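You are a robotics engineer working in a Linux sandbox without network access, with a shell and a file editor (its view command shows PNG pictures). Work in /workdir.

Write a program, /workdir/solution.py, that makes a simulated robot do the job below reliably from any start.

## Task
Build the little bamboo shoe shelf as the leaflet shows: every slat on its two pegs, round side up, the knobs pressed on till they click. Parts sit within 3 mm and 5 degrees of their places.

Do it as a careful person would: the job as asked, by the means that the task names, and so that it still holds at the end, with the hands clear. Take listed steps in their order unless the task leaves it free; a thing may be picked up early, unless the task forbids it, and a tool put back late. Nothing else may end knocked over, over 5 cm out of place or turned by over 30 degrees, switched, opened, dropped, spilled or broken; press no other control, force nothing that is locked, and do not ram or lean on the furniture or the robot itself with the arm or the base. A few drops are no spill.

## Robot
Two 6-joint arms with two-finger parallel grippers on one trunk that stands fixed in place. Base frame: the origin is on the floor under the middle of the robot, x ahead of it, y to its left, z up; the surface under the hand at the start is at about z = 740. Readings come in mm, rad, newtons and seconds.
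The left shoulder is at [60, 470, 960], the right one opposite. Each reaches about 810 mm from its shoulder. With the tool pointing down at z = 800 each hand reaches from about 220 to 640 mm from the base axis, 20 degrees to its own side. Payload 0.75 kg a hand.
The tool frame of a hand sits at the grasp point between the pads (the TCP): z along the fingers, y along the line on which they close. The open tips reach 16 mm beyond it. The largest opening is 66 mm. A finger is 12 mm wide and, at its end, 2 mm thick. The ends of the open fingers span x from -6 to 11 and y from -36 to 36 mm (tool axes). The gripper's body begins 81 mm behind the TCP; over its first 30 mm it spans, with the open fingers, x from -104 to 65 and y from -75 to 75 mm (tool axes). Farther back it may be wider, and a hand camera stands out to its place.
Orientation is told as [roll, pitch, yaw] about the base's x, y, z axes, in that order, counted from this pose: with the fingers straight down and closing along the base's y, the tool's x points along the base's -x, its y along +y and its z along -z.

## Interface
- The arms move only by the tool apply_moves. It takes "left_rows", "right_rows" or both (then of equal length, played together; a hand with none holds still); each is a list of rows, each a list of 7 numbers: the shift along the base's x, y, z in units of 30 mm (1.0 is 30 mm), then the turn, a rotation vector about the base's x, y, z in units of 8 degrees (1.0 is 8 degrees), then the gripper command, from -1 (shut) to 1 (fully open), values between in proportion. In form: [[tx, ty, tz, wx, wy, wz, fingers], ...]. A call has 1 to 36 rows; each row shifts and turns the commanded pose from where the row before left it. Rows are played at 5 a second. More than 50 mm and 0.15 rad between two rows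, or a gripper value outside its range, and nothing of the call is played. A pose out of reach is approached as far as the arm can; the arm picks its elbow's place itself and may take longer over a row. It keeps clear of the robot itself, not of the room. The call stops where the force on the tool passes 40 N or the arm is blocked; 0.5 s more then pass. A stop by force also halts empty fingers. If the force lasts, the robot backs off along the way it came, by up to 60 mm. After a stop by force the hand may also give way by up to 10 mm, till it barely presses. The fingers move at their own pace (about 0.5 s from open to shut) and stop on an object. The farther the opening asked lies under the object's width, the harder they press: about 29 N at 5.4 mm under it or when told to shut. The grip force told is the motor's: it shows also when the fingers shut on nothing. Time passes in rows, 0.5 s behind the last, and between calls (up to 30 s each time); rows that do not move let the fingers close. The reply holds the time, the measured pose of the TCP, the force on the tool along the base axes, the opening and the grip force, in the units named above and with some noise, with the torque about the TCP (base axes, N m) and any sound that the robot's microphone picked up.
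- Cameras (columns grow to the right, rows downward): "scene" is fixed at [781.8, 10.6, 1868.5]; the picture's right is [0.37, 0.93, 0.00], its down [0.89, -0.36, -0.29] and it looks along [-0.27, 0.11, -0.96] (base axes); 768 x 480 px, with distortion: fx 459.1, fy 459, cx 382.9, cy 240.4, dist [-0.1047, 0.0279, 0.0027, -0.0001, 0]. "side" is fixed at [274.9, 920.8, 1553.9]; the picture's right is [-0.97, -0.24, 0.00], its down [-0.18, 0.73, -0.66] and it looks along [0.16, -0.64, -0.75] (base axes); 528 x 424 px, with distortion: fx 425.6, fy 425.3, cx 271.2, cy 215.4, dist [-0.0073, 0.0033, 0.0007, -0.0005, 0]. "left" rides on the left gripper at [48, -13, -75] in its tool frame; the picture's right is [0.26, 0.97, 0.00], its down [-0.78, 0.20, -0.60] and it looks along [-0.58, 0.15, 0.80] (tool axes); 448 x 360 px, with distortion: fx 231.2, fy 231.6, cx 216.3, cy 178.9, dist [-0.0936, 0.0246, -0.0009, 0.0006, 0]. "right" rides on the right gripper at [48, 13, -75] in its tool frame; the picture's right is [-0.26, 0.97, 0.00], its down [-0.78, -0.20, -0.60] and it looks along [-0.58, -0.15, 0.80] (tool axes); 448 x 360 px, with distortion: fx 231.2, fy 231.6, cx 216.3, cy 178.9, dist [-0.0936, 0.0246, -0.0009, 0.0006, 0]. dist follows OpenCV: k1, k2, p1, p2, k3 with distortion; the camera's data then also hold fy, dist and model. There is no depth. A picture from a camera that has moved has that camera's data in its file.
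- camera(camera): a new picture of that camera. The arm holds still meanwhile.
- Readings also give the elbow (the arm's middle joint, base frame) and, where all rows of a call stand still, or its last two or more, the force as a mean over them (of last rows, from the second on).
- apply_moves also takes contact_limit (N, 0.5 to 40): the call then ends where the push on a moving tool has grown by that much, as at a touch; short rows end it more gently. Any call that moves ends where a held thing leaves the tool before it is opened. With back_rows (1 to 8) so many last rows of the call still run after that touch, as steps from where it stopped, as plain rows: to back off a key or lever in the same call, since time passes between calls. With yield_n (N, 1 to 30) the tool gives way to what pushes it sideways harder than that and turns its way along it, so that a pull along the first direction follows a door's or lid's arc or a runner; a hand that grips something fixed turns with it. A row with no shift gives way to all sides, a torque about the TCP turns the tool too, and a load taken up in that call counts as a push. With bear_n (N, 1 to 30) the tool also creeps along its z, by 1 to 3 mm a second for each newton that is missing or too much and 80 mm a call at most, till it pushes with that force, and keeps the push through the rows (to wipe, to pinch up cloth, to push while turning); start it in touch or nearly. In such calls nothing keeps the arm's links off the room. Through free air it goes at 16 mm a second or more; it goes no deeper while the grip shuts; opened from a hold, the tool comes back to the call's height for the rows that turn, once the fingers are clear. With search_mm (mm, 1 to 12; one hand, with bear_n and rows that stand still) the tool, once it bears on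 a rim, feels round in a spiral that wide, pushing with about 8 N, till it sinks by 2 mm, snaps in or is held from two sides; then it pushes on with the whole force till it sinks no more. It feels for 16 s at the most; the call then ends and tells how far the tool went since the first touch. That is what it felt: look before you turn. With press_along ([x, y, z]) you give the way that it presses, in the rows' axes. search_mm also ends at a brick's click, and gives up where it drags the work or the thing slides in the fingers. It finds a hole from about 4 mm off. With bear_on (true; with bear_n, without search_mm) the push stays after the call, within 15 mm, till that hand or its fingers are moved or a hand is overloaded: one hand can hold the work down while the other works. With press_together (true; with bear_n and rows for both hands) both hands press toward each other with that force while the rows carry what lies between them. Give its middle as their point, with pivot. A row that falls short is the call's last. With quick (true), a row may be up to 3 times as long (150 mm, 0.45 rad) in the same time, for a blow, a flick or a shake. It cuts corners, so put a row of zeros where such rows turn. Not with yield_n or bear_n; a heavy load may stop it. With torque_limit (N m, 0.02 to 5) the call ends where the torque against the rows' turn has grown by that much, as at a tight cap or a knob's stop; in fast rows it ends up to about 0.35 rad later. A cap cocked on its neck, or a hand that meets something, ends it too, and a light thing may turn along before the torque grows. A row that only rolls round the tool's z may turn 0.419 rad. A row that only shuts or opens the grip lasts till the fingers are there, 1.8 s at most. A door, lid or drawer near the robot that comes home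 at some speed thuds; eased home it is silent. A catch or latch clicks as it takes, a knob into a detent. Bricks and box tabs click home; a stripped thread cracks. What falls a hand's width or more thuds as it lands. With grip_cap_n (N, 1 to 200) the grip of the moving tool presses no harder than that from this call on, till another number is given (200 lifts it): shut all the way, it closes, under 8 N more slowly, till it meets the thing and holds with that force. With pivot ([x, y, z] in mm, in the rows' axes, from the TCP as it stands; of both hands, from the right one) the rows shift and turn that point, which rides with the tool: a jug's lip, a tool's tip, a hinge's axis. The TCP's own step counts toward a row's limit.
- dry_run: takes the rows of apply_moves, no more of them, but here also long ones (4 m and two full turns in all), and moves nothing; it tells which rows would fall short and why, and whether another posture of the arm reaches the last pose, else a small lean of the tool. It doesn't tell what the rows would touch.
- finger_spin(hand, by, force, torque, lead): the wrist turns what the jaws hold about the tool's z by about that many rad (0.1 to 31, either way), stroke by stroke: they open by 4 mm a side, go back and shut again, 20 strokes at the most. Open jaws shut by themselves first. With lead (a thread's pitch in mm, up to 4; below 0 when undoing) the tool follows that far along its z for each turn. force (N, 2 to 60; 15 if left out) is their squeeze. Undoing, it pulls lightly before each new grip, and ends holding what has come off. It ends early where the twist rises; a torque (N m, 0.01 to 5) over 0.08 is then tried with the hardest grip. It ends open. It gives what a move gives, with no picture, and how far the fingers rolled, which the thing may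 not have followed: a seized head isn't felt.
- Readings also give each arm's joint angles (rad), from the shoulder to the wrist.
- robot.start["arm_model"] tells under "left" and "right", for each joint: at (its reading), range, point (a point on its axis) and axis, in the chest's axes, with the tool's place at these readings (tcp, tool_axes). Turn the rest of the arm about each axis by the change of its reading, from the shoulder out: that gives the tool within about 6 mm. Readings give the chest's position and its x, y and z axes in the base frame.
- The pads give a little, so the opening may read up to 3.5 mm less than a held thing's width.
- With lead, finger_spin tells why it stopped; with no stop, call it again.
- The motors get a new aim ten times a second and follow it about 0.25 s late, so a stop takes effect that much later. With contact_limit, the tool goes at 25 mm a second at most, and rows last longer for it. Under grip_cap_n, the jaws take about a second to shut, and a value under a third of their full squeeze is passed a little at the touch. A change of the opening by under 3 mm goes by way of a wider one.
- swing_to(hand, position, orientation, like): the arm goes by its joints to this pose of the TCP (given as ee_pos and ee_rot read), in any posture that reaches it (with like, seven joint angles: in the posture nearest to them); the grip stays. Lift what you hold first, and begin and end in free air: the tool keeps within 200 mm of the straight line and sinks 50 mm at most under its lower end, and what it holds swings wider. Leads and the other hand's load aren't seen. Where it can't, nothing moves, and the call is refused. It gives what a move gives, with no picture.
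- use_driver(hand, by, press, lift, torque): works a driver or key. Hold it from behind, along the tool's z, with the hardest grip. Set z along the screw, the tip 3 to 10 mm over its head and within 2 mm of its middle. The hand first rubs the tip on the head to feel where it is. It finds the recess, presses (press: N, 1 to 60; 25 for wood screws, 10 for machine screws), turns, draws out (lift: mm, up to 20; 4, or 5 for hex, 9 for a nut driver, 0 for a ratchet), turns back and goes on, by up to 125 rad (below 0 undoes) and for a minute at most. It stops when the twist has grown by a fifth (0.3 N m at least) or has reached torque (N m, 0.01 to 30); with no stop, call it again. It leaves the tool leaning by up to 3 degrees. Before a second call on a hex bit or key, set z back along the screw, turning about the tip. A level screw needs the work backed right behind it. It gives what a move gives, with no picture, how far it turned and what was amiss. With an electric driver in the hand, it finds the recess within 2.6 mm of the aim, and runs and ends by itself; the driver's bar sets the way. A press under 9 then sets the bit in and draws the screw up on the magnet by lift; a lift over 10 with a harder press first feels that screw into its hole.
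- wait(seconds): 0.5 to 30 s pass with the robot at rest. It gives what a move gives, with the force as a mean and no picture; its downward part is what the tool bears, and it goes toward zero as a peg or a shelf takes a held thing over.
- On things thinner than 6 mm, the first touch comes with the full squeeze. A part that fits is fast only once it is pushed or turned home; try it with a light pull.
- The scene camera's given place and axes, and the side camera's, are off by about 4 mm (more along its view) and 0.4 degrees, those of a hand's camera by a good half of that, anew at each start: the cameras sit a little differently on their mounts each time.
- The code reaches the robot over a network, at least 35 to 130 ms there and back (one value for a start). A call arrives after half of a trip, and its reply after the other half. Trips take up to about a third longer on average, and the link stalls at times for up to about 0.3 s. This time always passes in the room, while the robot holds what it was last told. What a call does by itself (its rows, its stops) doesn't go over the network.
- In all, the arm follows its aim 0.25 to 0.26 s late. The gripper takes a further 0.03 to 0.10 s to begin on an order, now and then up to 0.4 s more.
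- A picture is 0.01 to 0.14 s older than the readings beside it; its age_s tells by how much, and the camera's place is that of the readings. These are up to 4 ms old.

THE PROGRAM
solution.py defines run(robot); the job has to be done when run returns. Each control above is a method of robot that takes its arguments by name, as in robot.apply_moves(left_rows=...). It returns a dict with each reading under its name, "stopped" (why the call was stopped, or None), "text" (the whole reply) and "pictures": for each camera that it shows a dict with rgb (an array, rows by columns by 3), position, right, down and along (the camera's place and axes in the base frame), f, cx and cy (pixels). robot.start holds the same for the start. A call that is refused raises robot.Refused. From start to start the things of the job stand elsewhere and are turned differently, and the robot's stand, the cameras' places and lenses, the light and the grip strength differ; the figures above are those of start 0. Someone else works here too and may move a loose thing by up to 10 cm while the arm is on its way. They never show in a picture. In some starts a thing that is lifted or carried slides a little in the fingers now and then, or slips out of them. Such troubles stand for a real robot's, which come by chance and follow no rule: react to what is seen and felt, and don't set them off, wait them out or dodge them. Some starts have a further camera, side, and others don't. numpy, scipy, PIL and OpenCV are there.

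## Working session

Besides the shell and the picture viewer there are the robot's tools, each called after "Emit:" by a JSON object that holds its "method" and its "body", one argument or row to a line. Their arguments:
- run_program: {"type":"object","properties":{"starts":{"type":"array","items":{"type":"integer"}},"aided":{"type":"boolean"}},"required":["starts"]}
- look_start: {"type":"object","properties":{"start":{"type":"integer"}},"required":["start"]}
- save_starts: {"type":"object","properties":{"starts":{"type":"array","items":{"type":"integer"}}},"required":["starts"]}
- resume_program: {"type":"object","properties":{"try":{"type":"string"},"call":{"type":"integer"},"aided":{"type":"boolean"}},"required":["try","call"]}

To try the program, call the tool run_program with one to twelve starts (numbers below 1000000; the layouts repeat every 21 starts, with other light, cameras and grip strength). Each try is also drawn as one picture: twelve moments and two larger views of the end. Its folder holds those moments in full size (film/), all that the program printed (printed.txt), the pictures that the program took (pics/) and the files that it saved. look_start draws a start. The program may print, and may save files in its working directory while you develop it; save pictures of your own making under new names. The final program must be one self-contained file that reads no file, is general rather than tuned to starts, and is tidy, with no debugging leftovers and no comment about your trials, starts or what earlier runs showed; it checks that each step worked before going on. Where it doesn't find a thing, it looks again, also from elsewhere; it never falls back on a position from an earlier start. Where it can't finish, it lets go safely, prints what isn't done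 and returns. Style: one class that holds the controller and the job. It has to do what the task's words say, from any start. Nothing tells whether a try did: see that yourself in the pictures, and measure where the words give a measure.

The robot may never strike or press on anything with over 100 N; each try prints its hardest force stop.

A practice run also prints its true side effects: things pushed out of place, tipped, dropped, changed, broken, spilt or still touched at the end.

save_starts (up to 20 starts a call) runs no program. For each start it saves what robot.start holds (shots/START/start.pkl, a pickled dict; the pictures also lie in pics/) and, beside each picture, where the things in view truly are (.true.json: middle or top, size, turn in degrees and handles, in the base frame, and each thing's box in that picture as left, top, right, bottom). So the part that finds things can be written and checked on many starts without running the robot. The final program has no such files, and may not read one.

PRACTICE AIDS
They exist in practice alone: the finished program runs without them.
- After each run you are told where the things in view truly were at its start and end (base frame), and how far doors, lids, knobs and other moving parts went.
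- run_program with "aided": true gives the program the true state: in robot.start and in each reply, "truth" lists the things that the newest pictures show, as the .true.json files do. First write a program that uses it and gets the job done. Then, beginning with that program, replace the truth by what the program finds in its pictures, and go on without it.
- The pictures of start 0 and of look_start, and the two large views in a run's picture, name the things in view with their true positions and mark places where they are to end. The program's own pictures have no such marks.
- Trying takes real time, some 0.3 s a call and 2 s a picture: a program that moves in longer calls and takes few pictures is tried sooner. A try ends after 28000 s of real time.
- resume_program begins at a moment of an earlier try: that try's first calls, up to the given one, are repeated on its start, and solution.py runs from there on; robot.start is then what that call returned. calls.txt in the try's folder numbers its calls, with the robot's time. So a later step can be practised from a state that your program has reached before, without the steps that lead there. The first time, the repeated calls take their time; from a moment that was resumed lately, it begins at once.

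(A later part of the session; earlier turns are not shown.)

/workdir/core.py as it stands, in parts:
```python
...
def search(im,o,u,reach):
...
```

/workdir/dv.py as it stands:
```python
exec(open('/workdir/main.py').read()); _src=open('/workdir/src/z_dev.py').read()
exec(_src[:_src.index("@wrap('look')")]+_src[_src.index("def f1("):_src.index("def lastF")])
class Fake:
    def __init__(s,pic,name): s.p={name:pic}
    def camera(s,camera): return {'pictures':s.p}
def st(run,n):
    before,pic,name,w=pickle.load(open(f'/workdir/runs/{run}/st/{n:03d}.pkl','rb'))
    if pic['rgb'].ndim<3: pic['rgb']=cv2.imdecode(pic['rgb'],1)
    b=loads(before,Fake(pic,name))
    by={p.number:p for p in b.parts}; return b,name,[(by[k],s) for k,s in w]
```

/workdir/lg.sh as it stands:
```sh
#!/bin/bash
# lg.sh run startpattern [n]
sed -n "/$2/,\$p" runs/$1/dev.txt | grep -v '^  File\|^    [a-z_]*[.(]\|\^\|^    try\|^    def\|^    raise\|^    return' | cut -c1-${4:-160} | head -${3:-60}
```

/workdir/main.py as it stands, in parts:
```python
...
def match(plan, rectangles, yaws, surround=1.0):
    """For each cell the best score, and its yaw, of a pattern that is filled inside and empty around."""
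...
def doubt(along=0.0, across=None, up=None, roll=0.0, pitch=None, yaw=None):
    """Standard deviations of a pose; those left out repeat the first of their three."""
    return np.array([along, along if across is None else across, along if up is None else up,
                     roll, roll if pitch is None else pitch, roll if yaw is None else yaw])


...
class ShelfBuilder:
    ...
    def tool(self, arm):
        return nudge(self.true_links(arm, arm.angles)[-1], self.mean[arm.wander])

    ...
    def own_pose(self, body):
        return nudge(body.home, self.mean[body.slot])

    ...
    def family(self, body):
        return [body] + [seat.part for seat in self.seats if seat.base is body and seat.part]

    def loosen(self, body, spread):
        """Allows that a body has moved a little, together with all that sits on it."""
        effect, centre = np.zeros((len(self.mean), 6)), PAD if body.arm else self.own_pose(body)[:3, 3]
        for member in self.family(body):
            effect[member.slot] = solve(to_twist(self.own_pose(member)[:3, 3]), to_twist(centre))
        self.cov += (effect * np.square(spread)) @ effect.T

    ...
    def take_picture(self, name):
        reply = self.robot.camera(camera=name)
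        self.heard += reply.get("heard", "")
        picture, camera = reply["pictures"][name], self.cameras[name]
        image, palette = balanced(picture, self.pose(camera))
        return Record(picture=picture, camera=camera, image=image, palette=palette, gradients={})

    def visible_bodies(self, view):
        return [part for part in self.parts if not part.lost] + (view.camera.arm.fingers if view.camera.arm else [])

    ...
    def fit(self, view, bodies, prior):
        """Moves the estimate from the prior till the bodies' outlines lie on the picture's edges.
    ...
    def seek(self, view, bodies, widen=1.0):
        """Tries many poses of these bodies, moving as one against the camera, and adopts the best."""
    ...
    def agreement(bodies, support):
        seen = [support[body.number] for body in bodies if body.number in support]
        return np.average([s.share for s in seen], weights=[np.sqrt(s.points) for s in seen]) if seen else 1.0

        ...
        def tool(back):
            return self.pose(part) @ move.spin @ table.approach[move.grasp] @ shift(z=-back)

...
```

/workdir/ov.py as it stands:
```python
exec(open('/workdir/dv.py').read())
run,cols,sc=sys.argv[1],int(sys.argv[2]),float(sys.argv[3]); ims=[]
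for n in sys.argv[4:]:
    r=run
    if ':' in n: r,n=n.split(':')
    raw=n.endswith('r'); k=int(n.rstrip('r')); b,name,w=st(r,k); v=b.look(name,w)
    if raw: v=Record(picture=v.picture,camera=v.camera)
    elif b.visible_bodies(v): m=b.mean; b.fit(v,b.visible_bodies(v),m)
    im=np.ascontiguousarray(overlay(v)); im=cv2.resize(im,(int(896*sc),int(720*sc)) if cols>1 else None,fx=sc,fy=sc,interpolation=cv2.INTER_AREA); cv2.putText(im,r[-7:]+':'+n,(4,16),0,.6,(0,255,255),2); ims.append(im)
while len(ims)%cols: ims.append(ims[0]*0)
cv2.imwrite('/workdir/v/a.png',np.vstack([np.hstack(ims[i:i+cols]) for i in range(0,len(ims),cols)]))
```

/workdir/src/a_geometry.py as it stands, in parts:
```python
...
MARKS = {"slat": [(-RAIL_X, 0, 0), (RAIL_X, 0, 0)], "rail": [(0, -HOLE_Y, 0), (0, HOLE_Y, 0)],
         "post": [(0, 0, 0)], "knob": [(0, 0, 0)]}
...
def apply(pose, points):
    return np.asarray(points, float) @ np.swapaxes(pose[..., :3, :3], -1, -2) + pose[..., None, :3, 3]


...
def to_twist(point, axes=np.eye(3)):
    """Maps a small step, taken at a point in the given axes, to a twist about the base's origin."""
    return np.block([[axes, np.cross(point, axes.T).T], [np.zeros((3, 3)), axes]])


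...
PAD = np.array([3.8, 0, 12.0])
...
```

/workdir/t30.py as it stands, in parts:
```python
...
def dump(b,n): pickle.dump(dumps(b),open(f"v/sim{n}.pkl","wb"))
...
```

View /workdir/v/a.png

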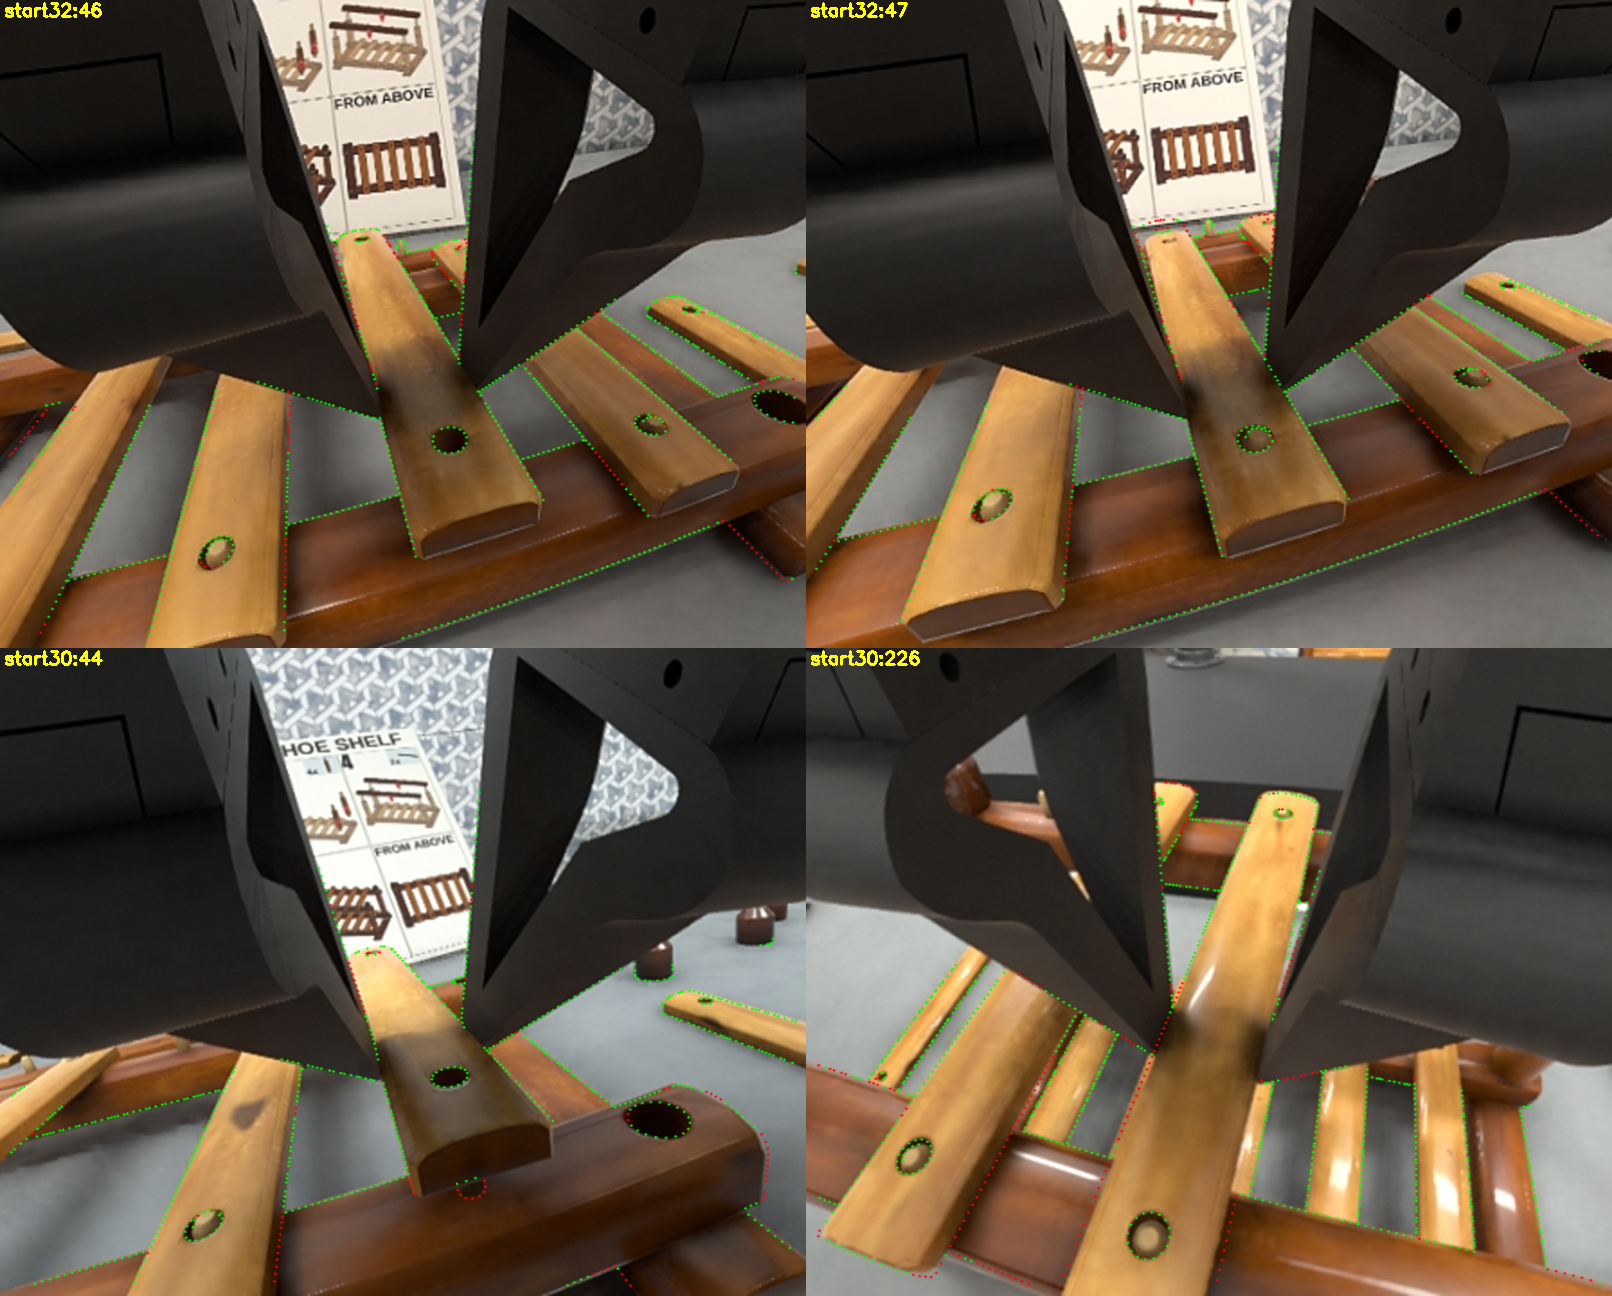

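```bash
cd /workdir; ./lg.sh 017_start30 '^PICK c69' 75 175 | grep -v "load moved"
```

```text
PICK c69 slat33 at [377 -257 740] right cost 8.9 tcp [-53 0 19] tilt 40 skew 0 lean 0 t341
   travel left c69-70 q[1.35 -0.30 1.75 0.00 1.69 0.00] left [-7.9 5.0 -6.6][-0.7 1.0 0.5]
   travel right c70-72 q[0.38 1.08 0.81 0.32 1.94 -2.76] left [4.9 1.4 11.4][0.7 -2.3 -0.2]
  look#26 c73 right agree 0.95 n6 slat33:0.96/0.85/129 0.2s
   sight moved [-0.5 -0.0 -0.0][-0.0 -0.0 -0.0]
    to c74 [-18.9 0.0 -17.9][1.0 -2.4 -0.1] left [-0.8 1.4 1.3][0.2 -0.1 0.2] F[18 7 -6]
  look#27 c75 right agree 0.91 n6 slat33:0.94/0.82/145 0.3s
   sight moved [-0.2 -0.0 -0.0][0.0 -0.0 -0.0]
    ease c75-76 [-3.1 1.6 -1.9]>[0.5 0.1 -1.8][0.2 0.1 0.2]
    to c77 [-9.8 -0.6 -14.1][0.2 0.1 0.2] left [0.7 -0.5 0.1][0.0 0.1 -0.0] F[16 6 -7]
   opening 0 c78 -> 21.9 21.1
    to c79 [0.0 0.0 32.3][0.0 0.0 0.0] left [-0.1 -0.3 1.5][0.2 -0.3 0.4] F[13 4 -8]
  look#28 c80 right agree 0.98 n6 slat33:0.92/0.76/106 0.4s
PUT c80 slat33 frame[0 -100 36] cost 5.0
   travel right c80-82 q[1.22 1.11 0.64 -0.62 1.26 1.51] left [-4.1 2.2 3.0][2.2 -2.0 0.2]
  look#29 c83 right agree 0.92 n10 frame23:0.88/0.63/217 slat33:0.88/0.77/102 1.6s
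    to c84 [-3.7 3.4 -9.1][2.6 -1.9 0.1] left [0.7 2.2 7.2][0.8 -0.7 -0.0] F[10 27 -6]
  look#30 c85 right agree 0.91 n8 frame23:0.88/0.61/200 slat33:0.89/0.82/95 1.8s
    ease c85-86 [0.2 2.2 -0.5]>[0.4 0.1 -0.1][-0.4 0.3 -0.1]
  look#31 c87 right agree 0.90 n9 frame23:0.87/0.62/201 slat33:0.90/0.83/97 1.6s
    to c88 [-0.0 0.0 -9.1][-0.2 0.3 -0.1] left [0.6 -1.8 -5.2][-0.6 -0.0 0.1] F[-5 -15 4]
   SEAT off [-0.7 1.8 10.4 -0.6 2.0 10.5] F[-5 -15 4]
  look#32 c90 right agree 0.88 n8 frame23:0.83/0.60/205 slat33:0.92/0.84/93 2.3s
    to c91 [0.0 0.0 9.4][0.0 0.0 0.0] left [-0.0 1.5 1.1][1.1 0.3 0.0] F[-0 -3 -5]
  look#33 c92 right agree 0.90 n9 frame23:0.83/0.56/205 slat33:0.87/0.78/98 1.7s
    ease c92-96 [0.2 -0.8 -3.8]>[0.3 2.4 3.7][0.2 1.0 0.3][0.5 -0.7 -2.1][-1.1 -1.0 -3.7][-0.4 -0.1 0.0]
  look#34 c97 right agree 0.90 n9 frame23:0.80/0.55/198 slat33:0.91/0.85/100 1.9s
    ease c97-99 [-1.4 -0.5 -3.5]>[1.5 1.7 3.3][-0.3 0.0 1.4][-0.1 0.1 0.0]
  look#35 c100 right agree 0.87 n8 frame23:0.82/0.63/200 slat33:0.89/0.82/95 2.2s
    to c101 [-0.1 -0.2 -7.4][-0.1 0.1 -0.1] left [-0.7 -3.1 -7.8][-0.4 0.3 -0.1] F[-1 -2 2]
   SEAT off [0.9 3.4 13.8 0.9 3.2 13.0] F[-1 -2 2]
  look#36 c103 right agree 0.89 n8 frame23:0.84/0.63/201 slat33:0.92/0.85/95 2.1s
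    to c104 [0.0 0.0 7.0][0.0 0.0 0.0] left [-0.1 -0.6 -2.7][0.7 -0.2 -0.1] F[7 19 -4]
  look#37 c105 right agree 0.88 n9 frame23:0.82/0.56/200 slat33:0.89/0.82/95 2.1s
    ease c105-108 [-0.2 -3.1 -7.5]>[-0.0 2.2 5.7][0.0 1.1 1.4][0.5 0.5 1.7][0.2 0.1 -0.0]
  look#38 c109 right agree 0.89 n8 frame23:0.83/0.64/205 slat33:0.87/0.80/92 2.0s
    to c110 [0.5 0.3 -7.5][0.2 0.2 -0.1] left [-0.7 -1.7 -5.7][-0.4 0.2 0.2] F[-3 -7 4]
   SEAT off [0.7 1.2 11.3 0.8 1.7 10.9] F[-3 -7 4]
  look#39 c112 right agree 0.88 n8 frame23:0.82/0.63/199 slat33:0.83/0.78/89 1.8s
    to c113 [0.0 0.0 8.0][0.0 0.0 0.0] left [0.1 1.1 2.9][1.1 -0.1 -0.3] F[5 14 -7]
  look#40 c114 right agree 0.89 n9 frame23:0.80/0.58/204 slat33:0.92/0.83/95 1.9s
    ease c114-117 [-0.6 0.1 -2.1]>[4.8 -0.3 1.8][-0.1 -0.6 -3.6][0.6 0.4 -0.2][-0.2 0.2 -0.0]
  look#41 c118 right agree 0.89 n8 frame23:0.83/0.62/206 slat33:0.88/0.82/95 2.5s
    to c119 [0.3 0.7 -9.3][-0.1 0.2 -0.0] left [1.2 -3.3 -4.7][-0.6 0.1 -0.4] F[-6 -22 4]
   SEAT off [-0.9 4.8 10.2 -0.9 3.7 9.9] F[-6 -22 4]
  look#42 c121 right agree 0.88 n8 frame23:0.83/0.64/211 slat33:0.93/0.82/90 1.9s
    to c122 [0.0 0.0 9.3][0.0 0.0 0.0] left [0.4 1.4 3.5][0.9 -0.2 -0.2] F[9 26 -6]
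  look#43 c123 right agree 0.88 n8 frame23:0.83/0.60/206 slat33:0.91/0.81/95 2.3s
    ease c123-125 [1.1 -3.1 -1.3]>[-0.5 3.0 4.9][-0.1 -0.5 -2.5][-0.3 -0.2 0.3]
  look#44 c126 right agree 0.89 n8 frame23:0.83/0.60/205 slat33:0.93/0.85/96 2.2s
    to c127 [-0.5 -0.3 -11.4][-0.3 -0.2 0.2] left [-0.0 -0.1 -4.2][-0.2 0.1 -0.2] F[1 1 5]
   SEAT off [-0.6 0.6 9.7 -0.7 0.0 9.5] F[1 1 5]
  look#45 c129 right agree 0.87 n8 frame23:0.83/0.63/211 slat33:0.93/0.84/89 2.2s
    to c130 [0.0 0.0 9.6][0.0 0.0 0.0] left [1.4 1.5 3.5][0.6 -0.9 0.3] F[4 8 -6]
  look#46 c131 right agree 0.91 n9 frame23:0.86/0.66/208 slat33:0.90/0.83/94 2.3s
    ease c131-135 [3.4 0.6 -1.4]>[-1.6 -1.9 -5.1][-0.5 -0.4 -2.9][0.8 1.4 2.0][-0.9 -0.4 -1.2][-0.2 -0.0 0.1]
```

```bash
cd /workdir; cat > t59.py <<'E'
import re,glob,numpy as np,sys
rows=[]
for f in sorted(sum([glob.glob(f'runs/{p}_*/dev.txt') for p in sys.argv[1:]],[])):
    cur=None
    for l in open(f):
        if l.startswith('PICK'): tilt=int(re.search(r'tilt (\S+)',l)[1]); cur=None
        elif l.startswith('PUT'):
            m=re.match(r'PUT c(\d+) ([a-z]+)\d+ (frame)?',l); cur=dict(f=f[5:-8],c=m[1],kind=m[2],tilt=tilt,q=None,n=0,ease=[],lat=[]) if m[3] else None
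            if cur: rows.append(cur)
        elif cur is None: continue
        elif l.startswith('   travel') and cur['q'] is None: cur['q']=[float(x) for x in re.search(r'q\[(.*?)\]',l)[1].split()]
        elif 'SEAT' in l: cur['n']+=1; v=[float(x) for x in re.search(r'\[(.*?)\]',l)[1].split()]; cur['lat'].append(np.hypot(v[0],v[1]))
        elif l.startswith('    ease'): cur['ease']+= [np.hypot(*[float(x) for x in g.split()][:2]) for g in re.findall(r'\[(.*?)\]',l)[1:-1]]
        elif l.startswith('   opening'): cur=None
rows=[r for r in rows if r['q'] and r['n']]
for kinds in (['slat'],['rail'],['knob'],['post']):
    for lo,hi in ((0,.7),(.7,.85),(.85,1.0),(1.0,1.2),(1.2,1.6),(1.6,2.2),(2.2,3.2)):
        R=[r for r in rows if r['kind'] in kinds and lo<=r['q'][2]<hi]
        if R: print(kinds[0],lo,hi,len(R),'ease rms %.2f'%np.sqrt(np.mean(np.square(sum([r['ease'] for r in R],[])))),''.join(str(min(r['n'],9)) for r in R))
E
python3 t59.py 015 017
```

```text
slat 0 0.7 3 ease rms 1.77 281
slat 0.7 0.85 7 ease rms 1.72 1211143
slat 0.85 1.0 32 ease rms 1.47 11211221122111121111121211111218
slat 1.0 1.2 28 ease rms 1.23 1111111111111111111311111161
slat 1.2 1.6 63 ease rms 1.25 111111111111111511111111111411111111111111111111111111111311111
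slat 1.6 2.2 26 ease rms 1.23 81131111111111111111111111
slat 2.2 3.2 1 ease rms 1.27 3
rail 0.7 0.85 8 ease rms 1.20 11114781
rail 0.85 1.0 17 ease rms 1.18 11211111111111112
rail 1.0 1.2 8 ease rms 1.48 11111111
rail 1.2 1.6 12 ease rms 1.17 111111111111
rail 1.6 2.2 2 ease rms 1.23 11
knob 0 0.7 3 ease rms 1.43 311
knob 0.7 0.85 2 ease rms 1.53 12
knob 0.85 1.0 4 ease rms 1.24 5211
knob 1.0 1.2 14 ease rms 1.30 55655111111111
knob 1.2 1.6 15 ease rms 1.59 651551111111884
knob 1.6 2.2 6 ease rms 1.33 552111
post 0 0.7 1 ease rms 0.80 1
post 0.7 0.85 4 ease rms 1.61 1482
post 0.85 1.0 18 ease rms 1.13 111111111183212722
post 1.0 1.2 53 ease rms 1.29 11111131121111111888888714388711888782813711111218411
post 1.2 1.6 29 ease rms 1.35 11111111122882146341411582727
post 1.6 2.2 26 ease rms 1.15 11111121111111111216217115
```

```bash
cd /workdir; tail -qn1 runs/017_*/dev.txt | cut -c1-100; tail -3 runs/017_start21/calls.txt | cut -c1-200; awk '/look#/{t=$NF; sub("s","",t); s+=t; n++} END{print s,n}' runs/017_start21/dev.txt
```

```text
real 3800 cpu 469 seated [5, 4, 2, 4, 5]
real 5124 cpu 603 seated [5, 3, 0, 0, 0]
real 5403 cpu 725 seated [5, 4, 2, 4, 5]
real 5198 cpu 668 seated [5, 4, 0, 0, 0]
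real 6007 cpu 675 seated [5, 4, 2, 3, 0]
real 4303 cpu 541 seated [5, 4, 2, 4, 5]
real 4858 cpu 548 seated [5, 4, 2, 4, 5]
real 2963 cpu 391 seated [5, 4, 1, 0, 0]
real 5370 cpu 668 seated [5, 4, 2, 4, 5]
real 4479 cpu 572 seated [5, 4, 2, 4, 5]
real 6006 cpu 584 seated [5, 4, 2, 0, 0]
real 3764 cpu 517 seated [5, 4, 1, 0, 0]
706 1762.5 s apply_moves
707 1765.7 s apply_moves
708 1765.8 s camera
369.3 224
```

```bash
cd /workdir; cat > t60.py <<'E'
exec(open('/workdir/hold.py').read().split("if __name__")[0])
import random
out=[]
for run in sys.argv[2:]:
    txt=open(f'runs/{run}/dev.txt').read().split('\n')
    for i,l in enumerate(txt):
        m=re.match(r'  look#(\d+) c\d+ (left|right) agree (\S+)',l)
        if not m or int(m[1])<10 or int(m[1])>230: continue
        mv=txt[i+1]; nums=[float(x) for x in re.findall(r'-?\d+\.\d',mv)[:6]] if 'moved' in mv else [0]*6
        big=norm(nums[:3])>1.5 or norm(nums[3:])>1.5
        if 'post' in l.split('agree')[1].split(':')[0] or not (big or int(m[1])%6==0): continue
        b,name,w=st(run,int(m[1])); contact='SEAT' in txt[i-1]
        v=b.take_picture(name); bodies,prior=b.visible_bodies(v),b.mean; standing=[x for x in bodies if not x.arm]
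        if contact:
            p=w[0][0]; eff=np.zeros((len(b.mean),6)); eff[p.slot]=solve(to_twist(b.own_pose(p)[:3,3]),to_twist(PAD)); b.cov-=(eff*np.square(doubt(0.5, 0.2, roll=0.01, pitch=0.03)))@eff.T
        A=[]; res=[]
        for widen in (0,0,1.2,2):
            if widen: b.mean=prior; b.seek(v,standing,widen)
            cov,sup=b.fit(v,bodies,prior); A.append(b.agreement(standing,sup)); res.append((b.mean,cov,sup))
            if A[-1]>.9: break
        b.mean,cov,sup=res[int(np.argmax(A))]; W=[]
        for body,spread in w[:1]:
            if body.number not in sup: continue
            mean=b.mean; b.cov=cov.copy(); b.loosen(body,spread); M=np.array(MARKS[body.kind],float); P0=apply(b.own_pose(body),M); alts=[]
            for sag, widen in [(0, 0), (0, 0.4), (0, 1)] + ([(4, 0), (8, 0)] if body.arm else [(0, 1.5)]):
                b.mean=mean.copy()
                if sag: b.mean[body.slot][:3] -= sag * b.tool(body.arm)[Z, :3]
                if widen: b.seek(v, b.family(body), widen)
                new=b.fit(v,b.family(body),mean)[1].get(body.number)
                alts.append((new.score if new else 0,new.share if new else 0,norm(apply(b.own_pose(body),M)-P0,axis=1).max()))
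            W=(body.kind,bool(body.arm),bool(body.seat),sup[body.number].score,sup[body.number].share,alts)
        out.append((run[-2:],int(m[1]),contact,A,W)); pickle.dump(out,open(sys.argv[1],'wb'))
E
export OMP_NUM_THREADS=1; (timeout 570 python3 t60.py q1.pkl 017_start2{1,3,5,6} &  timeout 570 python3 t60.py q2.pkl 017_start2{7,9} 017_start3{0,1,2}; wait); cat > t61.py <<'E'
import pickle,numpy as np
D=pickle.load(open('q1.pkl','rb'))+pickle.load(open('q2.pkl','rb')); print(len(D))
print('standing gains:')
for r,n,c,A,W in D:
    if max(A)-A[0]>.04: print(r,n,'C' if c else '',np.round(A,2),end='; ')
print('\nfirst agreement',np.histogram([d[3][0] for d in D],[0,.6,.7,.75,.8,.86,.9,1.01])[0])
for r,n,c,A,W in D:
    if W:
        k,held,seat,sc,sh,alts=W; j=int(np.argmax([a[0] for a in alts]))
        if alts[j][0]>sc+.05: print(r,n,'C' if c else '',k,'held' if held else 'seat' if seat else 'table','%.2f>%.2f #%d %.1fmm'%(sc,alts[j][0],j,alts[j][2]),end='; ')
E
python3 t61.py
```

```text
454
standing gains:
21 138  [0.86 0.86 0.91]; 23 60  [0.82 0.84 0.88 0.87]; 26 33  [0.51 0.79 0.8  0.8 ]; 32 60  [0.27 0.27 0.83 0.81]; 
first agreement [  6   4   5  12  49  94 284]
21 19  slat table 0.00>0.43 #2 38.8mm; 21 20  slat held 0.40>0.85 #2 16.6mm; 21 30 C slat held 0.79>0.88 #4 1.6mm; 21 37  slat held 0.40>0.77 #2 6.7mm; 21 45  slat held 0.34>0.64 #2 12.8mm; 21 50  slat seat 0.72>0.81 #2 4.0mm; 21 75  knob held 0.29>0.68 #1 2.2mm; 21 155  knob held 0.41>0.50 #4 0.5mm; 21 156  knob held 0.53>0.61 #4 1.3mm; 21 161  knob held 0.65>0.85 #1 1.8mm; 21 163  knob held 0.66>0.77 #1 3.6mm; 21 172  knob held 0.65>0.71 #0 2.8mm; 21 174 C knob held 0.64>0.81 #4 1.3mm; 21 179  knob held 0.61>0.75 #3 0.9mm; 23 48 C slat held 0.72>0.77 #1 0.3mm; 23 58  knob held 0.38>0.47 #0 0.9mm; 23 59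  knob held 0.46>0.69 #3 3.4mm; 23 134 C post held 0.41>0.53 #1 2.5mm; 23 166  rail table 0.44>0.53 #2 3.7mm; 23 167  rail table 0.47>0.56 #2 1.1mm; 23 175  rail held 0.19>0.46 #0 14.8mm; 23 178 C rail held 0.32>0.52 #2 2.4mm; 23 182 C rail held 0.29>0.53 #1 4.5mm; 23 185 C rail held 0.48>0.54 #4 1.4mm; 23 196  knob table 0.61>0.68 #2 0.4mm; 23 198  knob held 0.52>0.58 #2 0.8mm; 23 204  knob held 0.50>0.56 #3 6.4mm; 23 205  knob held 0.26>0.62 #0 8.2mm; 23 206  knob held 0.40>0.47 #3 1.2mm; 23 210  knob held 0.60>0.88 #3 1.7mm; 23 211  knob held 0.66>0.77 #0 0.7mm; 23 213  knob held 0.56>0.71 #0 3.3mm; 23 218  knob held 0.44>0.59 #0 2.4mm; 23 219  knob held 0.39>0.56 #1 1.9mm; 23 220  knob held 0.41>0.61 #0 1.8mm; 25 63  knob held 0.55>0.79 #1 2.5mm; 25 68  knob held 0.62>0.77 #2 2.9mm; 25 75  rail table 0.53>0.63 #0 4.1mm; 26 24 C slat held 0.74>0.80 #4 0.7mm; 26 33  slat held 0.52>0.84 #0 3.9mm; 26 34  slat held 0.55>0.68 #2 4.4mm; 26 53  slat held 0.59>0.71 #0 7.4mm; 26 65  knob held 0.47>0.57 #0 2.4mm; 26 69  knob held 0.49>0.59 #3 1.8mm; 26 72  knob table 0.64>0.70 #0 0.4mm; 26 75  knob held 0.49>0.56 #1 1.6mm; 26 86  rail table 0.59>0.67 #3 4.6mm; 26 117  post held 0.33>0.79 #1 11.2mm; 26 120 C post held 0.71>0.76 #0 0.8mm; 26 125  post held 0.56>0.76 #1 1.5mm; 26 137 C post held 0.70>0.75 #2 1.0mm; 26 154  rail table 0.54>0.66 #1 2.3mm; 26 172  knob table 0.61>0.72 #3 0.3mm; 26 173  knob held 0.50>0.63 #4 1.3mm; 26 174  knob held 0.67>0.75 #1 0.7mm; 26 180  knob held 0.48>0.62 #3 2.0mm; 26 186  knob held 0.62>0.68 #0 1.5mm; 26 192  knob held 0.50>0.59 #0 1.9mm; 26 207  slat held 0.39>0.63 #4 4.0mm; 26 210 C slat held 0.66>0.71 #1 0.8mm; 26 215  slat held 0.41>0.80 #3 4.0mm; 27 45  slat held 0.58>0.92 #2 3.8mm; 27 59  knob table 0.26>0.69 #1 1.7mm; 27 62  knob held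 0.50>0.57 #4 1.3mm; 27 66  rail table 0.47>0.57 #0 0.9mm; 27 69  rail table 0.50>0.65 #2 4.2mm; 27 184  knob held 0.52>0.90 #1 2.0mm; 27 186  knob held 0.55>0.62 #0 1.1mm; 27 187  knob held 0.48>0.67 #2 2.3mm; 27 192  knob held 0.60>0.66 #0 1.5mm; 27 203  knob held 0.61>0.81 #0 1.6mm; 27 204  knob held 0.70>0.80 #3 3.6mm; 27 228  slat held 0.31>0.72 #1 7.4mm; 29 10  slat table 0.02>0.88 #3 31.1mm; 29 55  slat seat 0.70>0.78 #3 3.0mm; 29 66  knob table 0.65>0.74 #2 0.4mm; 29 69  knob held 0.45>0.52 #1 1.5mm; 29 75  rail table 0.46>0.57 #0 4.7mm; 29 140 C post held 0.60>0.68 #2 1.6mm; 29 143 C post held 0.50>0.66 #2 3.0mm; 29 146 C post held 0.33>0.59 #3 8.0mm; 29 149 C post held 0.44>0.61 #4 3.2mm; 29 152 C post held 0.31>0.60 #2 10.2mm; 29 168  rail table 0.60>0.67 #0 2.2mm; 29 186  knob held 0.38>0.76 #3 2.2mm; 29 187  knob held 0.35>0.58 #1 3.5mm; 29 188  knob held 0.45>0.50 #0 0.4mm; 29 189  knob held 0.34>0.44 #4 8.9mm; 29 191  knob held 0.47>0.55 #4 1.4mm; 29 192  knob held 0.49>0.56 #0 0.7mm; 29 198  knob held 0.36>0.44 #2 5.2mm; 29 204  knob held 0.60>0.93 #1 2.0mm; 29 205  knob held 0.63>0.80 #2 1.3mm; 29 216  slat table 0.78>0.84 #1 0.2mm; 29 218  slat held 0.56>0.62 #2 2.4mm; 29 221  slat held 0.44>0.62 #2 3.2mm; 30 66  slat held 0.67>0.72 #3 0.5mm; 30 83  slat seat 0.67>0.74 #0 5.3mm; 30 85  slat table 0.56>0.79 #0 4.1mm; 30 89  slat held 0.74>0.84 #4 1.8mm; 30 101  knob held 0.47>0.54 #2 0.6mm; 30 107  knob held 0.66>0.73 #2 0.8mm; 30 126  post held 0.38>0.53 #4 2.0mm; 30 128 C post held 0.38>0.45 #2 4.0mm; 30 148 C post held 0.67>0.75 #1 1.4mm; 30 180  knob held 0.60>0.67 #0 3.7mm; 30 185  knob held 0.70>0.80 #1 0.9mm; 30 191  knob held 0.57>0.86 #4 1.3mm; 30 192  knob held 0.64>0.71 #3 1.1mm; 30 195  knob table 0.71>0.79 #1 0.2mm; 30 197  knob held 0.65>0.82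 #0 0.9mm; 30 199  knob held 0.34>0.44 #3 3.8mm; 30 200  knob held 0.35>0.53 #1 1.0mm; 30 210  slat seat 0.75>0.80 #1 2.9mm; 30 218  slat seat 0.59>0.69 #1 4.5mm; 30 220  slat table 0.65>0.79 #3 3.1mm; 30 223  slat held 0.51>0.62 #1 3.4mm; 30 225  slat held 0.64>0.70 #1 1.6mm; 30 226 C slat held 0.55>0.61 #2 1.2mm; 30 227  slat held 0.65>0.72 #3 0.5mm; 31 39  slat held 0.56>0.79 #4 5.2mm; 31 42  slat seat 0.84>0.89 #1 2.0mm; 31 43  slat table 0.20>0.84 #1 23.5mm; 31 45  slat held 0.38>0.77 #2 10.1mm; 31 60  knob held 0.57>0.67 #1 1.0mm; 31 64  knob held 0.72>0.78 #2 2.2mm; 31 70  rail held 0.27>0.40 #2 2.6mm; 31 181 C post held 0.41>0.54 #0 9.6mm; 31 185 C post held 0.42>0.52 #2 8.8mm; 31 188 C post held 0.49>0.56 #0 2.6mm; 31 199 C post held 0.36>0.54 #3 8.3mm; 31 210  post held 0.52>0.63 #4 1.0mm; 31 215  rail table 0.54>0.63 #0 4.3mm; 32 18  slat table 0.23>0.33 #3 21.1mm; 32 28  slat table 0.02>0.89 #3 33.7mm; 32 29  slat table 0.00>0.39 #3 38.3mm; 32 30  slat held 0.36>0.85 #2 20.8mm; 32 48  slat held 0.55>0.81 #1 5.8mm; 32 51  slat held 0.59>0.85 #4 6.2mm; 32 54  slat held 0.58>0.84 #4 6.0mm; 32 60  slat held 0.62>0.85 #2 5.8mm; 32 62 C slat held 0.62>0.67 #0 5.3mm; 32 63  slat held 0.62>0.87 #1 5.5mm; 32 79  knob table 0.57>0.64 #1 0.3mm; 32 81  knob held 0.72>0.79 #4 0.8mm; 32 84  knob table 0.80>0.87 #3 0.2mm; 32 86  knob held 0.60>0.66 #0 4.3mm; 32 156  post held 0.47>0.59 #4 2.4mm; 32 157 C post held 0.48>0.61 #4 5.9mm; 32 160 C post held 0.40>0.59 #4 7.5mm; 32 163  post held 0.44>0.52 #3 1.9mm; 32 164  post held 0.30>0.52 #3 4.9mm; 32 165 C post held 0.25>0.60 #0 7.2mm; 32 166  post held 0.34>0.62 #2 20.7mm; 32 167  post held 0.30>0.60 #0 19.8mm; 32 168  post held 0.30>0.57 #0 12.6mm; 32 170 C post held 0.24>0.38 #1 8.9mm; 
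```

```bash
cd /workdir; export OMP_NUM_THREADS=1; grep -n "^PICK.*knob\|TROUBLE" runs/017_start31/dev.txt | tail -8 | cut -c1-150; ./lg.sh 017_start31 '^PICK c7[0-9][0-9] knob' 400 150 | awk '/PUT.*frame.-68 -145/{f=1} f' | grep -v "ease" | head -48
```

```text
221:PICK c184 knob42 at [667 87 740] left cost 10.9 tcp [-6 0 26] tilt 44 skew 0 lean 0 t990
249:PICK c207 knob43 at [678 -305 740] right cost 7.6 tcp [8 0 19] tilt -24 skew 0 lean 0 t1121
418:TROUBLE 355 a post won't go into its place
522:TROUBLE 447 a post won't go into its place
658:TROUBLE 564 a post hasn't gone home
886:PICK c756 knob41 at [586 -206 740] right cost 0.2 tcp [6 0 21] tilt -12 skew 0 lean 0 t3970
1016:TROUBLE 875 a knob won't go into its place
1173:TROUBLE 1024 a knob won't go into its place
PUT c768 knob41 frame[-68 -145 166] cost 0.2
   travel right c768-770 q[0.90 0.46 1.28 0.28 1.06 2.43] left [-1.1 -0.6 -5.6][-0.2 -2.0 0.1]
  look#235 c771 right agree 0.97 n12 frame23:1.00/0.86/104 knob41:0.89/0.76/53 2.3s
   load moved [-1.7 -0.0 -1.8][0.5 -11.2 0.2] open 21.5
    to c772 [-1.3 -0.5 -23.0][11.0 -3.0 -0.2] left [-3.4 -0.3 -0.2][-0.4 0.5 -0.2] F[10 13 -1]
  look#236 c773 right agree 0.94 n13 frame23:1.00/0.87/52 knob41:0.73/0.62/52 1.5s
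   load moved [-0.1 0.0 -0.4][-0.2 -0.1 0.5] open 21.5
  look#237 c777 right agree 0.94 n13 frame23:1.00/0.87/50 knob41:0.77/0.67/52 1.4s
   load moved [-0.0 -0.0 -0.1][-0.1 0.0 0.2] open 21.5
    to c778 [0.5 0.6 -10.0][-0.1 0.1 0.2] left [-0.2 -2.5 -9.2][-0.9 0.5 -0.0] F[0 -2 11]
   SEAT off [0.3 2.7 20.3] F[0 -2 11]
  look#238 c780 right agree 0.90 n12 frame23:1.00/0.90/48 knob41:0.73/0.62/51 1.6s
   load moved [0.0 0.0 -0.1][0.0 0.3 0.2] open 21.4
    to c781 [0.0 0.0 4.9][0.0 0.0 0.0] left [0.9 0.7 2.9][0.5 -0.2 -0.2] F[0 1 -8]
  look#239 c782 right agree 0.92 n12 frame23:1.00/0.88/49 knob41:0.79/0.67/52 1.6s
   load moved [0.0 0.0 0.0][-0.2 -0.1 0.2] open 21.4
  look#240 c785 right agree 0.94 n13 frame23:1.00/0.86/47 knob41:0.71/0.64/51 1.5s
   load moved [-0.0 0.0 -0.0][-0.0 -0.1 0.2] open 21.4
    to c786 [-0.1 0.0 -10.0][0.0 0.1 0.1] left [-0.7 -2.9 -8.8][-1.1 0.4 0.2] F[-2 -2 10]
   SEAT off [0.8 3.2 20.0] F[-2 -2 10]
  look#241 c788 right agree 0.92 n13 frame23:0.98/0.76/52 knob41:0.74/0.67/53 2.0s
   load moved [0.1 0.1 -0.1][0.2 -1.4 0.4] open 21.4
    to c789 [0.0 0.0 11.6][0.0 0.0 0.0] left [-0.0 -0.7 -2.5][-0.1 -0.2 -0.2] F[-0 0 -6]
  look#242 c790 right agree 0.82 n12 frame23:1.00/0.89/51 rail29:0.21/0.20/114 knob41:0.81/0.71/52 2.6s
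   load moved [-0.3 -0.1 0.0][-0.1 0.1 0.2] open 21.4
  look#243 c792 right agree 0.82 n12 frame23:0.98/0.85/48 rail29:0.23/0.18/117 knob41:0.83/0.71/52 3.0s
   load moved [0.0 -0.0 0.0][0.0 -0.0 0.1] open 21.4
    to c793 [-0.6 -0.1 -11.0][-0.2 0.6 0.3] left [-1.6 -1.1 -9.1][-1.2 0.3 0.5] F[-0 -2 10]
   SEAT off [1.8 1.1 20.2] F[-0 -2 10]
  look#244 c795 right agree 0.88 n12 frame23:0.98/0.88/44 rail29:0.54/0.36/112 knob41:0.71/0.61/51 1.3s
   load moved [0.0 -0.0 0.0][-0.0 0.9 -0.1] open 21.4
    to c796 [0.0 0.0 3.5][0.0 0.0 0.0] left [0.2 0.3 -0.0][0.4 -0.4 -0.2] F[-1 -1 -7]
  look#245 c797 right agree 0.90 n12 frame23:1.00/0.90/47 knob41:0.74/0.65/50 1.0s
   load moved [0.1 0.0 0.0][-0.0 0.0 -0.0] open 21.4
  look#246 c802 right agree 0.85 n12 frame23:1.00/0.85/48 rail29:0.34/0.20/116 knob41:0.72/0.64/50 2.7s
   load moved [0.1 0.1 -0.1][-0.2 0.0 0.2] open 21.4
  look#247 c807 right agree 0.90 n12 frame23:1.00/0.88/46 knob41:0.78/0.65/50 1.5s
   load moved [-0.0 0.0 0.1][-0.1 -0.0 0.1] open 21.4
    to c808 [0.4 -1.2 -10.7][0.1 0.1 0.1] left [-0.9 1.4 0.6][0.1 -0.5 0.2] F[2 3 9]
    to c809 [-0.9 1.4 -11.4][0.1 -0.5 0.2] left [-1.6 -2.8 -10.1][-1.5 0.6 0.1] F[8 7 16]
   SEAT off [2.1 3.5 9.3] F[8 7 16]
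  look#248 c811 right agree 0.85 n12 frame23:1.00/0.86/48 rail29:0.40/0.27/121 knob41:0.69/0.58/51 3.7s
   load moved [0.0 -0.1 0.1][0.0 -0.6 0.1] open 21.4
    to c812 [0.0 0.0 15.6][0.0 0.0 0.0] left [2.8 3.0 11.7][1.5 -1.1 -0.3] F[-0 -0 -8]
  look#249 c813 right agree 0.87 n13 frame23:0.98/0.83/48 rail29:0.35/0.16/113 knob41:0.75/0.72/53 0.9s
   load moved [0.2 0.1 0.1][-0.0 -0.1 0.0] open 21.4
  look#250 c816 right agree 0.90 n12 frame23:0.98/0.82/50 knob41:0.79/0.67/53 1.4s
   load moved [-0.0 -0.0 -0.2][0.2 -0.0 0.1] open 21.4
```

```bash
cd /workdir; ./lg.sh 017_start29 '^PICK c5[5-8][0-9] knob' 62 170 | grep -v "ease"
```

```text
PICK c562 knob41 at [587 -276 740] right cost 0.6 tcp [6 0 21] tilt -12 skew 0 lean 0 t3154
   travel right c562-564 q[0.44 0.81 1.14 -0.16 1.14 -1.87] left [5.3 4.0 14.6][0.7 -2.5 0.1]
  look#184 c565 right agree 0.99 n8 knob41:1.00/0.79/48 0.3s
   sight moved [-0.0 -0.0 0.0][0.0 -0.0 -0.0]
    to c566 [8.8 0.9 -7.1][0.6 -2.7 -0.0] left [-0.9 0.0 -2.0][0.1 0.2 0.4] F[3 2 4]
  look#185 c567 right agree 0.98 n8 knob41:0.96/0.76/49 0.3s
   sight moved [-0.0 0.0 0.0][0.0 0.0 0.1]
    to c568 [4.2 -4.0 -33.0][0.1 0.2 0.4] left [-1.3 -0.5 -1.9][-0.3 0.8 -0.1] F[-1 2 4]
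    to c569 [-1.3 -0.5 -1.9][-0.3 0.8 -0.1] left [3.9 0.6 4.5][0.1 -0.9 -0.1] F[-17 -8 3]
    to c570 [3.9 0.6 4.5][0.1 -0.9 -0.1] left [-3.5 -0.7 -2.3][0.1 0.3 0.2] F[8 4 -6]
   opening 0 c571 -> 22.8 33.2
    to c572 [0.0 0.0 38.0][0.0 0.0 0.0] left [3.5 1.3 5.6][0.3 -1.2 -0.2] F[-2 -0 -6]
  look#186 c573 right agree 0.97 n8 knob41:0.78/0.70/49 1.8s
   load moved [0.3 0.4 -1.6][0.1 -10.5 -0.0] open 22.8
PUT c573 knob41 frame[68 -145 166] cost 0.0
   travel right c573-574 q[0.76 0.60 1.03 -0.10 1.16 -2.71] left [-2.8 -3.0 -0.7][-1.0 -1.3 -0.4]
  look#187 c575 right agree 0.92 n16 frame23:0.97/0.79/117 knob41:0.66/0.53/50 2.0s
   load moved [1.8 0.0 -1.3][-0.2 7.3 0.1] open 22.8
    to c576 [-2.5 -3.1 -16.7][-4.0 5.4 -0.1] left [-0.5 2.0 -0.0][0.2 -0.0 0.4] F[-16 -15 -5]
  look#188 c577 right agree 0.90 n15 frame23:0.97/0.78/127 knob41:0.63/0.47/49 1.8s
   load moved [-7.0 0.1 12.8][-0.7 24.9 0.8] open 22.8
  look#189 c582 right agree 0.92 n14 frame23:0.98/0.84/107 knob41:0.71/0.62/48 2.2s
   load moved [11.1 -0.2 -7.3][0.3 -27.3 -0.8] open 22.8
  !! 583 {'stopped': 'stopped in row 13 (right hand): the force on the tool passed its limit at 40 N (the readings are from after the stop); the commanded pose is now the
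TROUBLE 583 the right arm stopped: stopped in row 13 (right hand): the force on the tool passed its limit at 40 N (the readings are from after the stop); the commanded po
  !! 584 {'stopped': 'stopped in row 2 (right hand): the force on the tool passed its limit at 40 N (the readings are from after the stop); the commanded pose is now the 
TROUBLE 584 the right arm stopped: stopped in row 2 (right hand): the force on the tool passed its limit at 40 N (the readings are from after the stop); the commanded pos
  !! 585 {'stopped': 'stopped in row 9 (right hand): the force on the tool passed its limit at 40 N (the readings are from after the stop); the commanded pose is now the 
TROUBLE 585 the right arm stopped: stopped in row 9 (right hand): the force on the tool passed its limit at 40 N (the readings are from after the stop); the commanded pos
  !! 586 {'stops so far': '3, the hardest at 40 N'}
    to c586 [0.0 0.0 38.0][0.0 0.0 0.0] left [33.9 28.6 82.7][11.1 -12.7 0.2] F[18 14 -1]
  !! 587 {'stops so far': '3, the hardest at 40 N'}
  !! 588 {'stops so far': '3, the hardest at 40 N'}
   travel right c586-588 q[-1.35 -0.30 1.75 0.00 1.69 0.00] left [0.5 -9.9 -21.3][-1.7 -1.7 -0.0]
  look#190 c589 scene agree 0.98 n17  0.5s
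SURVEY 589 [('knob41', '[113 -731 1103 144]')]
PUT c589 knob41 frame[68 -145 166] cost 0.2
  !! 590 {'stops so far': '3, the hardest at 40 N'}
  !! 591 {'stops so far': '3, the hardest at 40 N'}
   travel right c589-591 q[0.74 0.67 0.89 -0.05 1.31 -2.75] left [-0.3 0.2 17.9][1.6 -1.6 -0.1]
  look#191 c592 right agree 0.89 n15 frame23:0.93/0.76/125 knob41:0.59/0.47/49 1.6s
   load moved [0.5 0.2 -0.7][-0.9 1.4 -0.6] open 22.8
  !! 593 {'stops so far': '3, the hardest at 40 N'}
    to c593 [-0.0 -0.0 2.6][1.9 0.0 -0.6] left [-0.9 -1.1 0.1][-0.1 0.0 0.2] F[18 17 2]
  look#192 c594 right agree 0.92 n16 frame23:0.98/0.79/148 knob41:0.66/0.55/47 1.5s
   load moved [0.8 0.1 -0.8][-0.0 2.7 -0.2] open 22.8
  !! 595 {'stops so far': '3, the hardest at 40 N'}
  !! 596 {'stops so far': '3, the hardest at 40 N'}
  look#193 c597 right agree 0.89 n15 frame23:0.96/0.71/135 knob41:0.62/0.51/50 3.8s
   load moved [-0.1 0.1 0.2][-0.6 0.0 0.4] open 22.8
  !! 598 {'stops so far': '3, the hardest at 40 N'}
    to c598 [0.5 -0.0 -9.7][0.0 0.1 0.3] left [0.2 0.7 -0.7][0.2 0.1 -0.1] F[-4 -3 1]
  !! 599 {'heard': 'snap', 'stops so far': '3, the hardest at 40 N'}
    to c599 [0.2 0.7 -12.7][0.2 0.1 -0.1] left [-1.5 0.3 -4.0][-0.2 0.2 0.1] F[4 5 9]
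   SEAT off [1.6 -0.2 3.0] F[4 5 9]
  !! 600 {'stops so far': '3, the hardest at 40 N'}
  !! 601 {'stops so far': '3, the hardest at 40 N'}
   opening 34 c601 -> 33.6 0.0
  !! 602 {'stops so far': '3, the hardest at 40 N'}
    to c602 [-11.9 -7.1 53.2][0.0 0.0 0.0] left [1.3 -3.3 -0.7][0.4 -0.2 0.2] F[3 0 -5]
```

```bash
cd /workdir; cat > t62.py <<'E'
import re,glob,numpy as np,sys
for f in sorted(sum([glob.glob(f'runs/{p}_*/dev.txt') for p in sys.argv[1:]],[])):
    L=open(f).read().split('\n'); contact=False; o=[]; k=0
    for i,l in enumerate(L):
        if l.startswith('PICK'): contact=False; name=l.split()[2]; t=re.search(r'tilt (\S+) skew (\S+) lean (\S+)',l); k=0
        if 'SEAT' in l: contact=True
        if 'load moved' in l:
            k+=1; v=np.array([float(x) for x in re.findall(r'-?\d+\.\d',l)[:6]]); s=re.search(name+r':\S+?/(\S+?)/',L[i-1])
            if not contact and s and float(s[1])>.66 and (np.linalg.norm(v[:3])>3 or np.linalg.norm(v[3:])>3) and not name.startswith('knob'):
                o.append(f"{name[:4]} t{t[1]}{'S' if t[2]!='0' or t[3]!='0' else ''} k{k} [{v[0]:.0f} {v[1]:.0f} {v[2]:.0f}|{v[3]:.0f} {v[4]:.0f} {v[5]:.0f}]")
    if o: print(f[5:8],f[-10:-8],'; '.join(o))
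E
python3 t62.py 015 016 017; export OMP_NUM_THREADS=1;  python3 ov.py 017_start29 3 0.62 186 187 189 017_start31:234 017_start31:237 017_start31:248
```

```text
015 11 slat t33S k1 [-5 -0 4|0 -0 1]
015 12 post t10 k9 [-6 2 3|-3 -7 -1]
015 13 slat t0 k2 [-0 -0 -0|-1 3 0]; slat t40S k1 [-5 0 3|1 -0 1]
015 16 slat t40S k1 [-6 -1 4|2 -2 1]
015 17 post t0 k2 [-0 0 4|-0 -0 -3]
017 21 slat t0 k1 [16 0 0|-0 2 -0]; slat t40S k1 [-5 0 3|-0 0 2]
017 22 slat t33 k2 [1 -0 -1|2 3 0]
017 24 slat t0 k2 [0 -0 0|-1 4 0]
017 25 slat t24S k1 [2 0 -2|-1 0 2]
017 26 slat t40 k2 [1 -0 0|1 4 1]; slat t-12 k2 [-0 -0 0|-0 3 -0]
017 27 slat t0 k2 [0 -0 -0|-1 5 0]; slat t24S k1 [-7 0 3|0 -0 2]
017 31 slat t40S k1 [-9 0 7|2 -0 0]
017 32 slat t24 k1 [-20 0 8|0 0 -1]; slat t-36S k1 [5 0 3|0 -0 -2]
```

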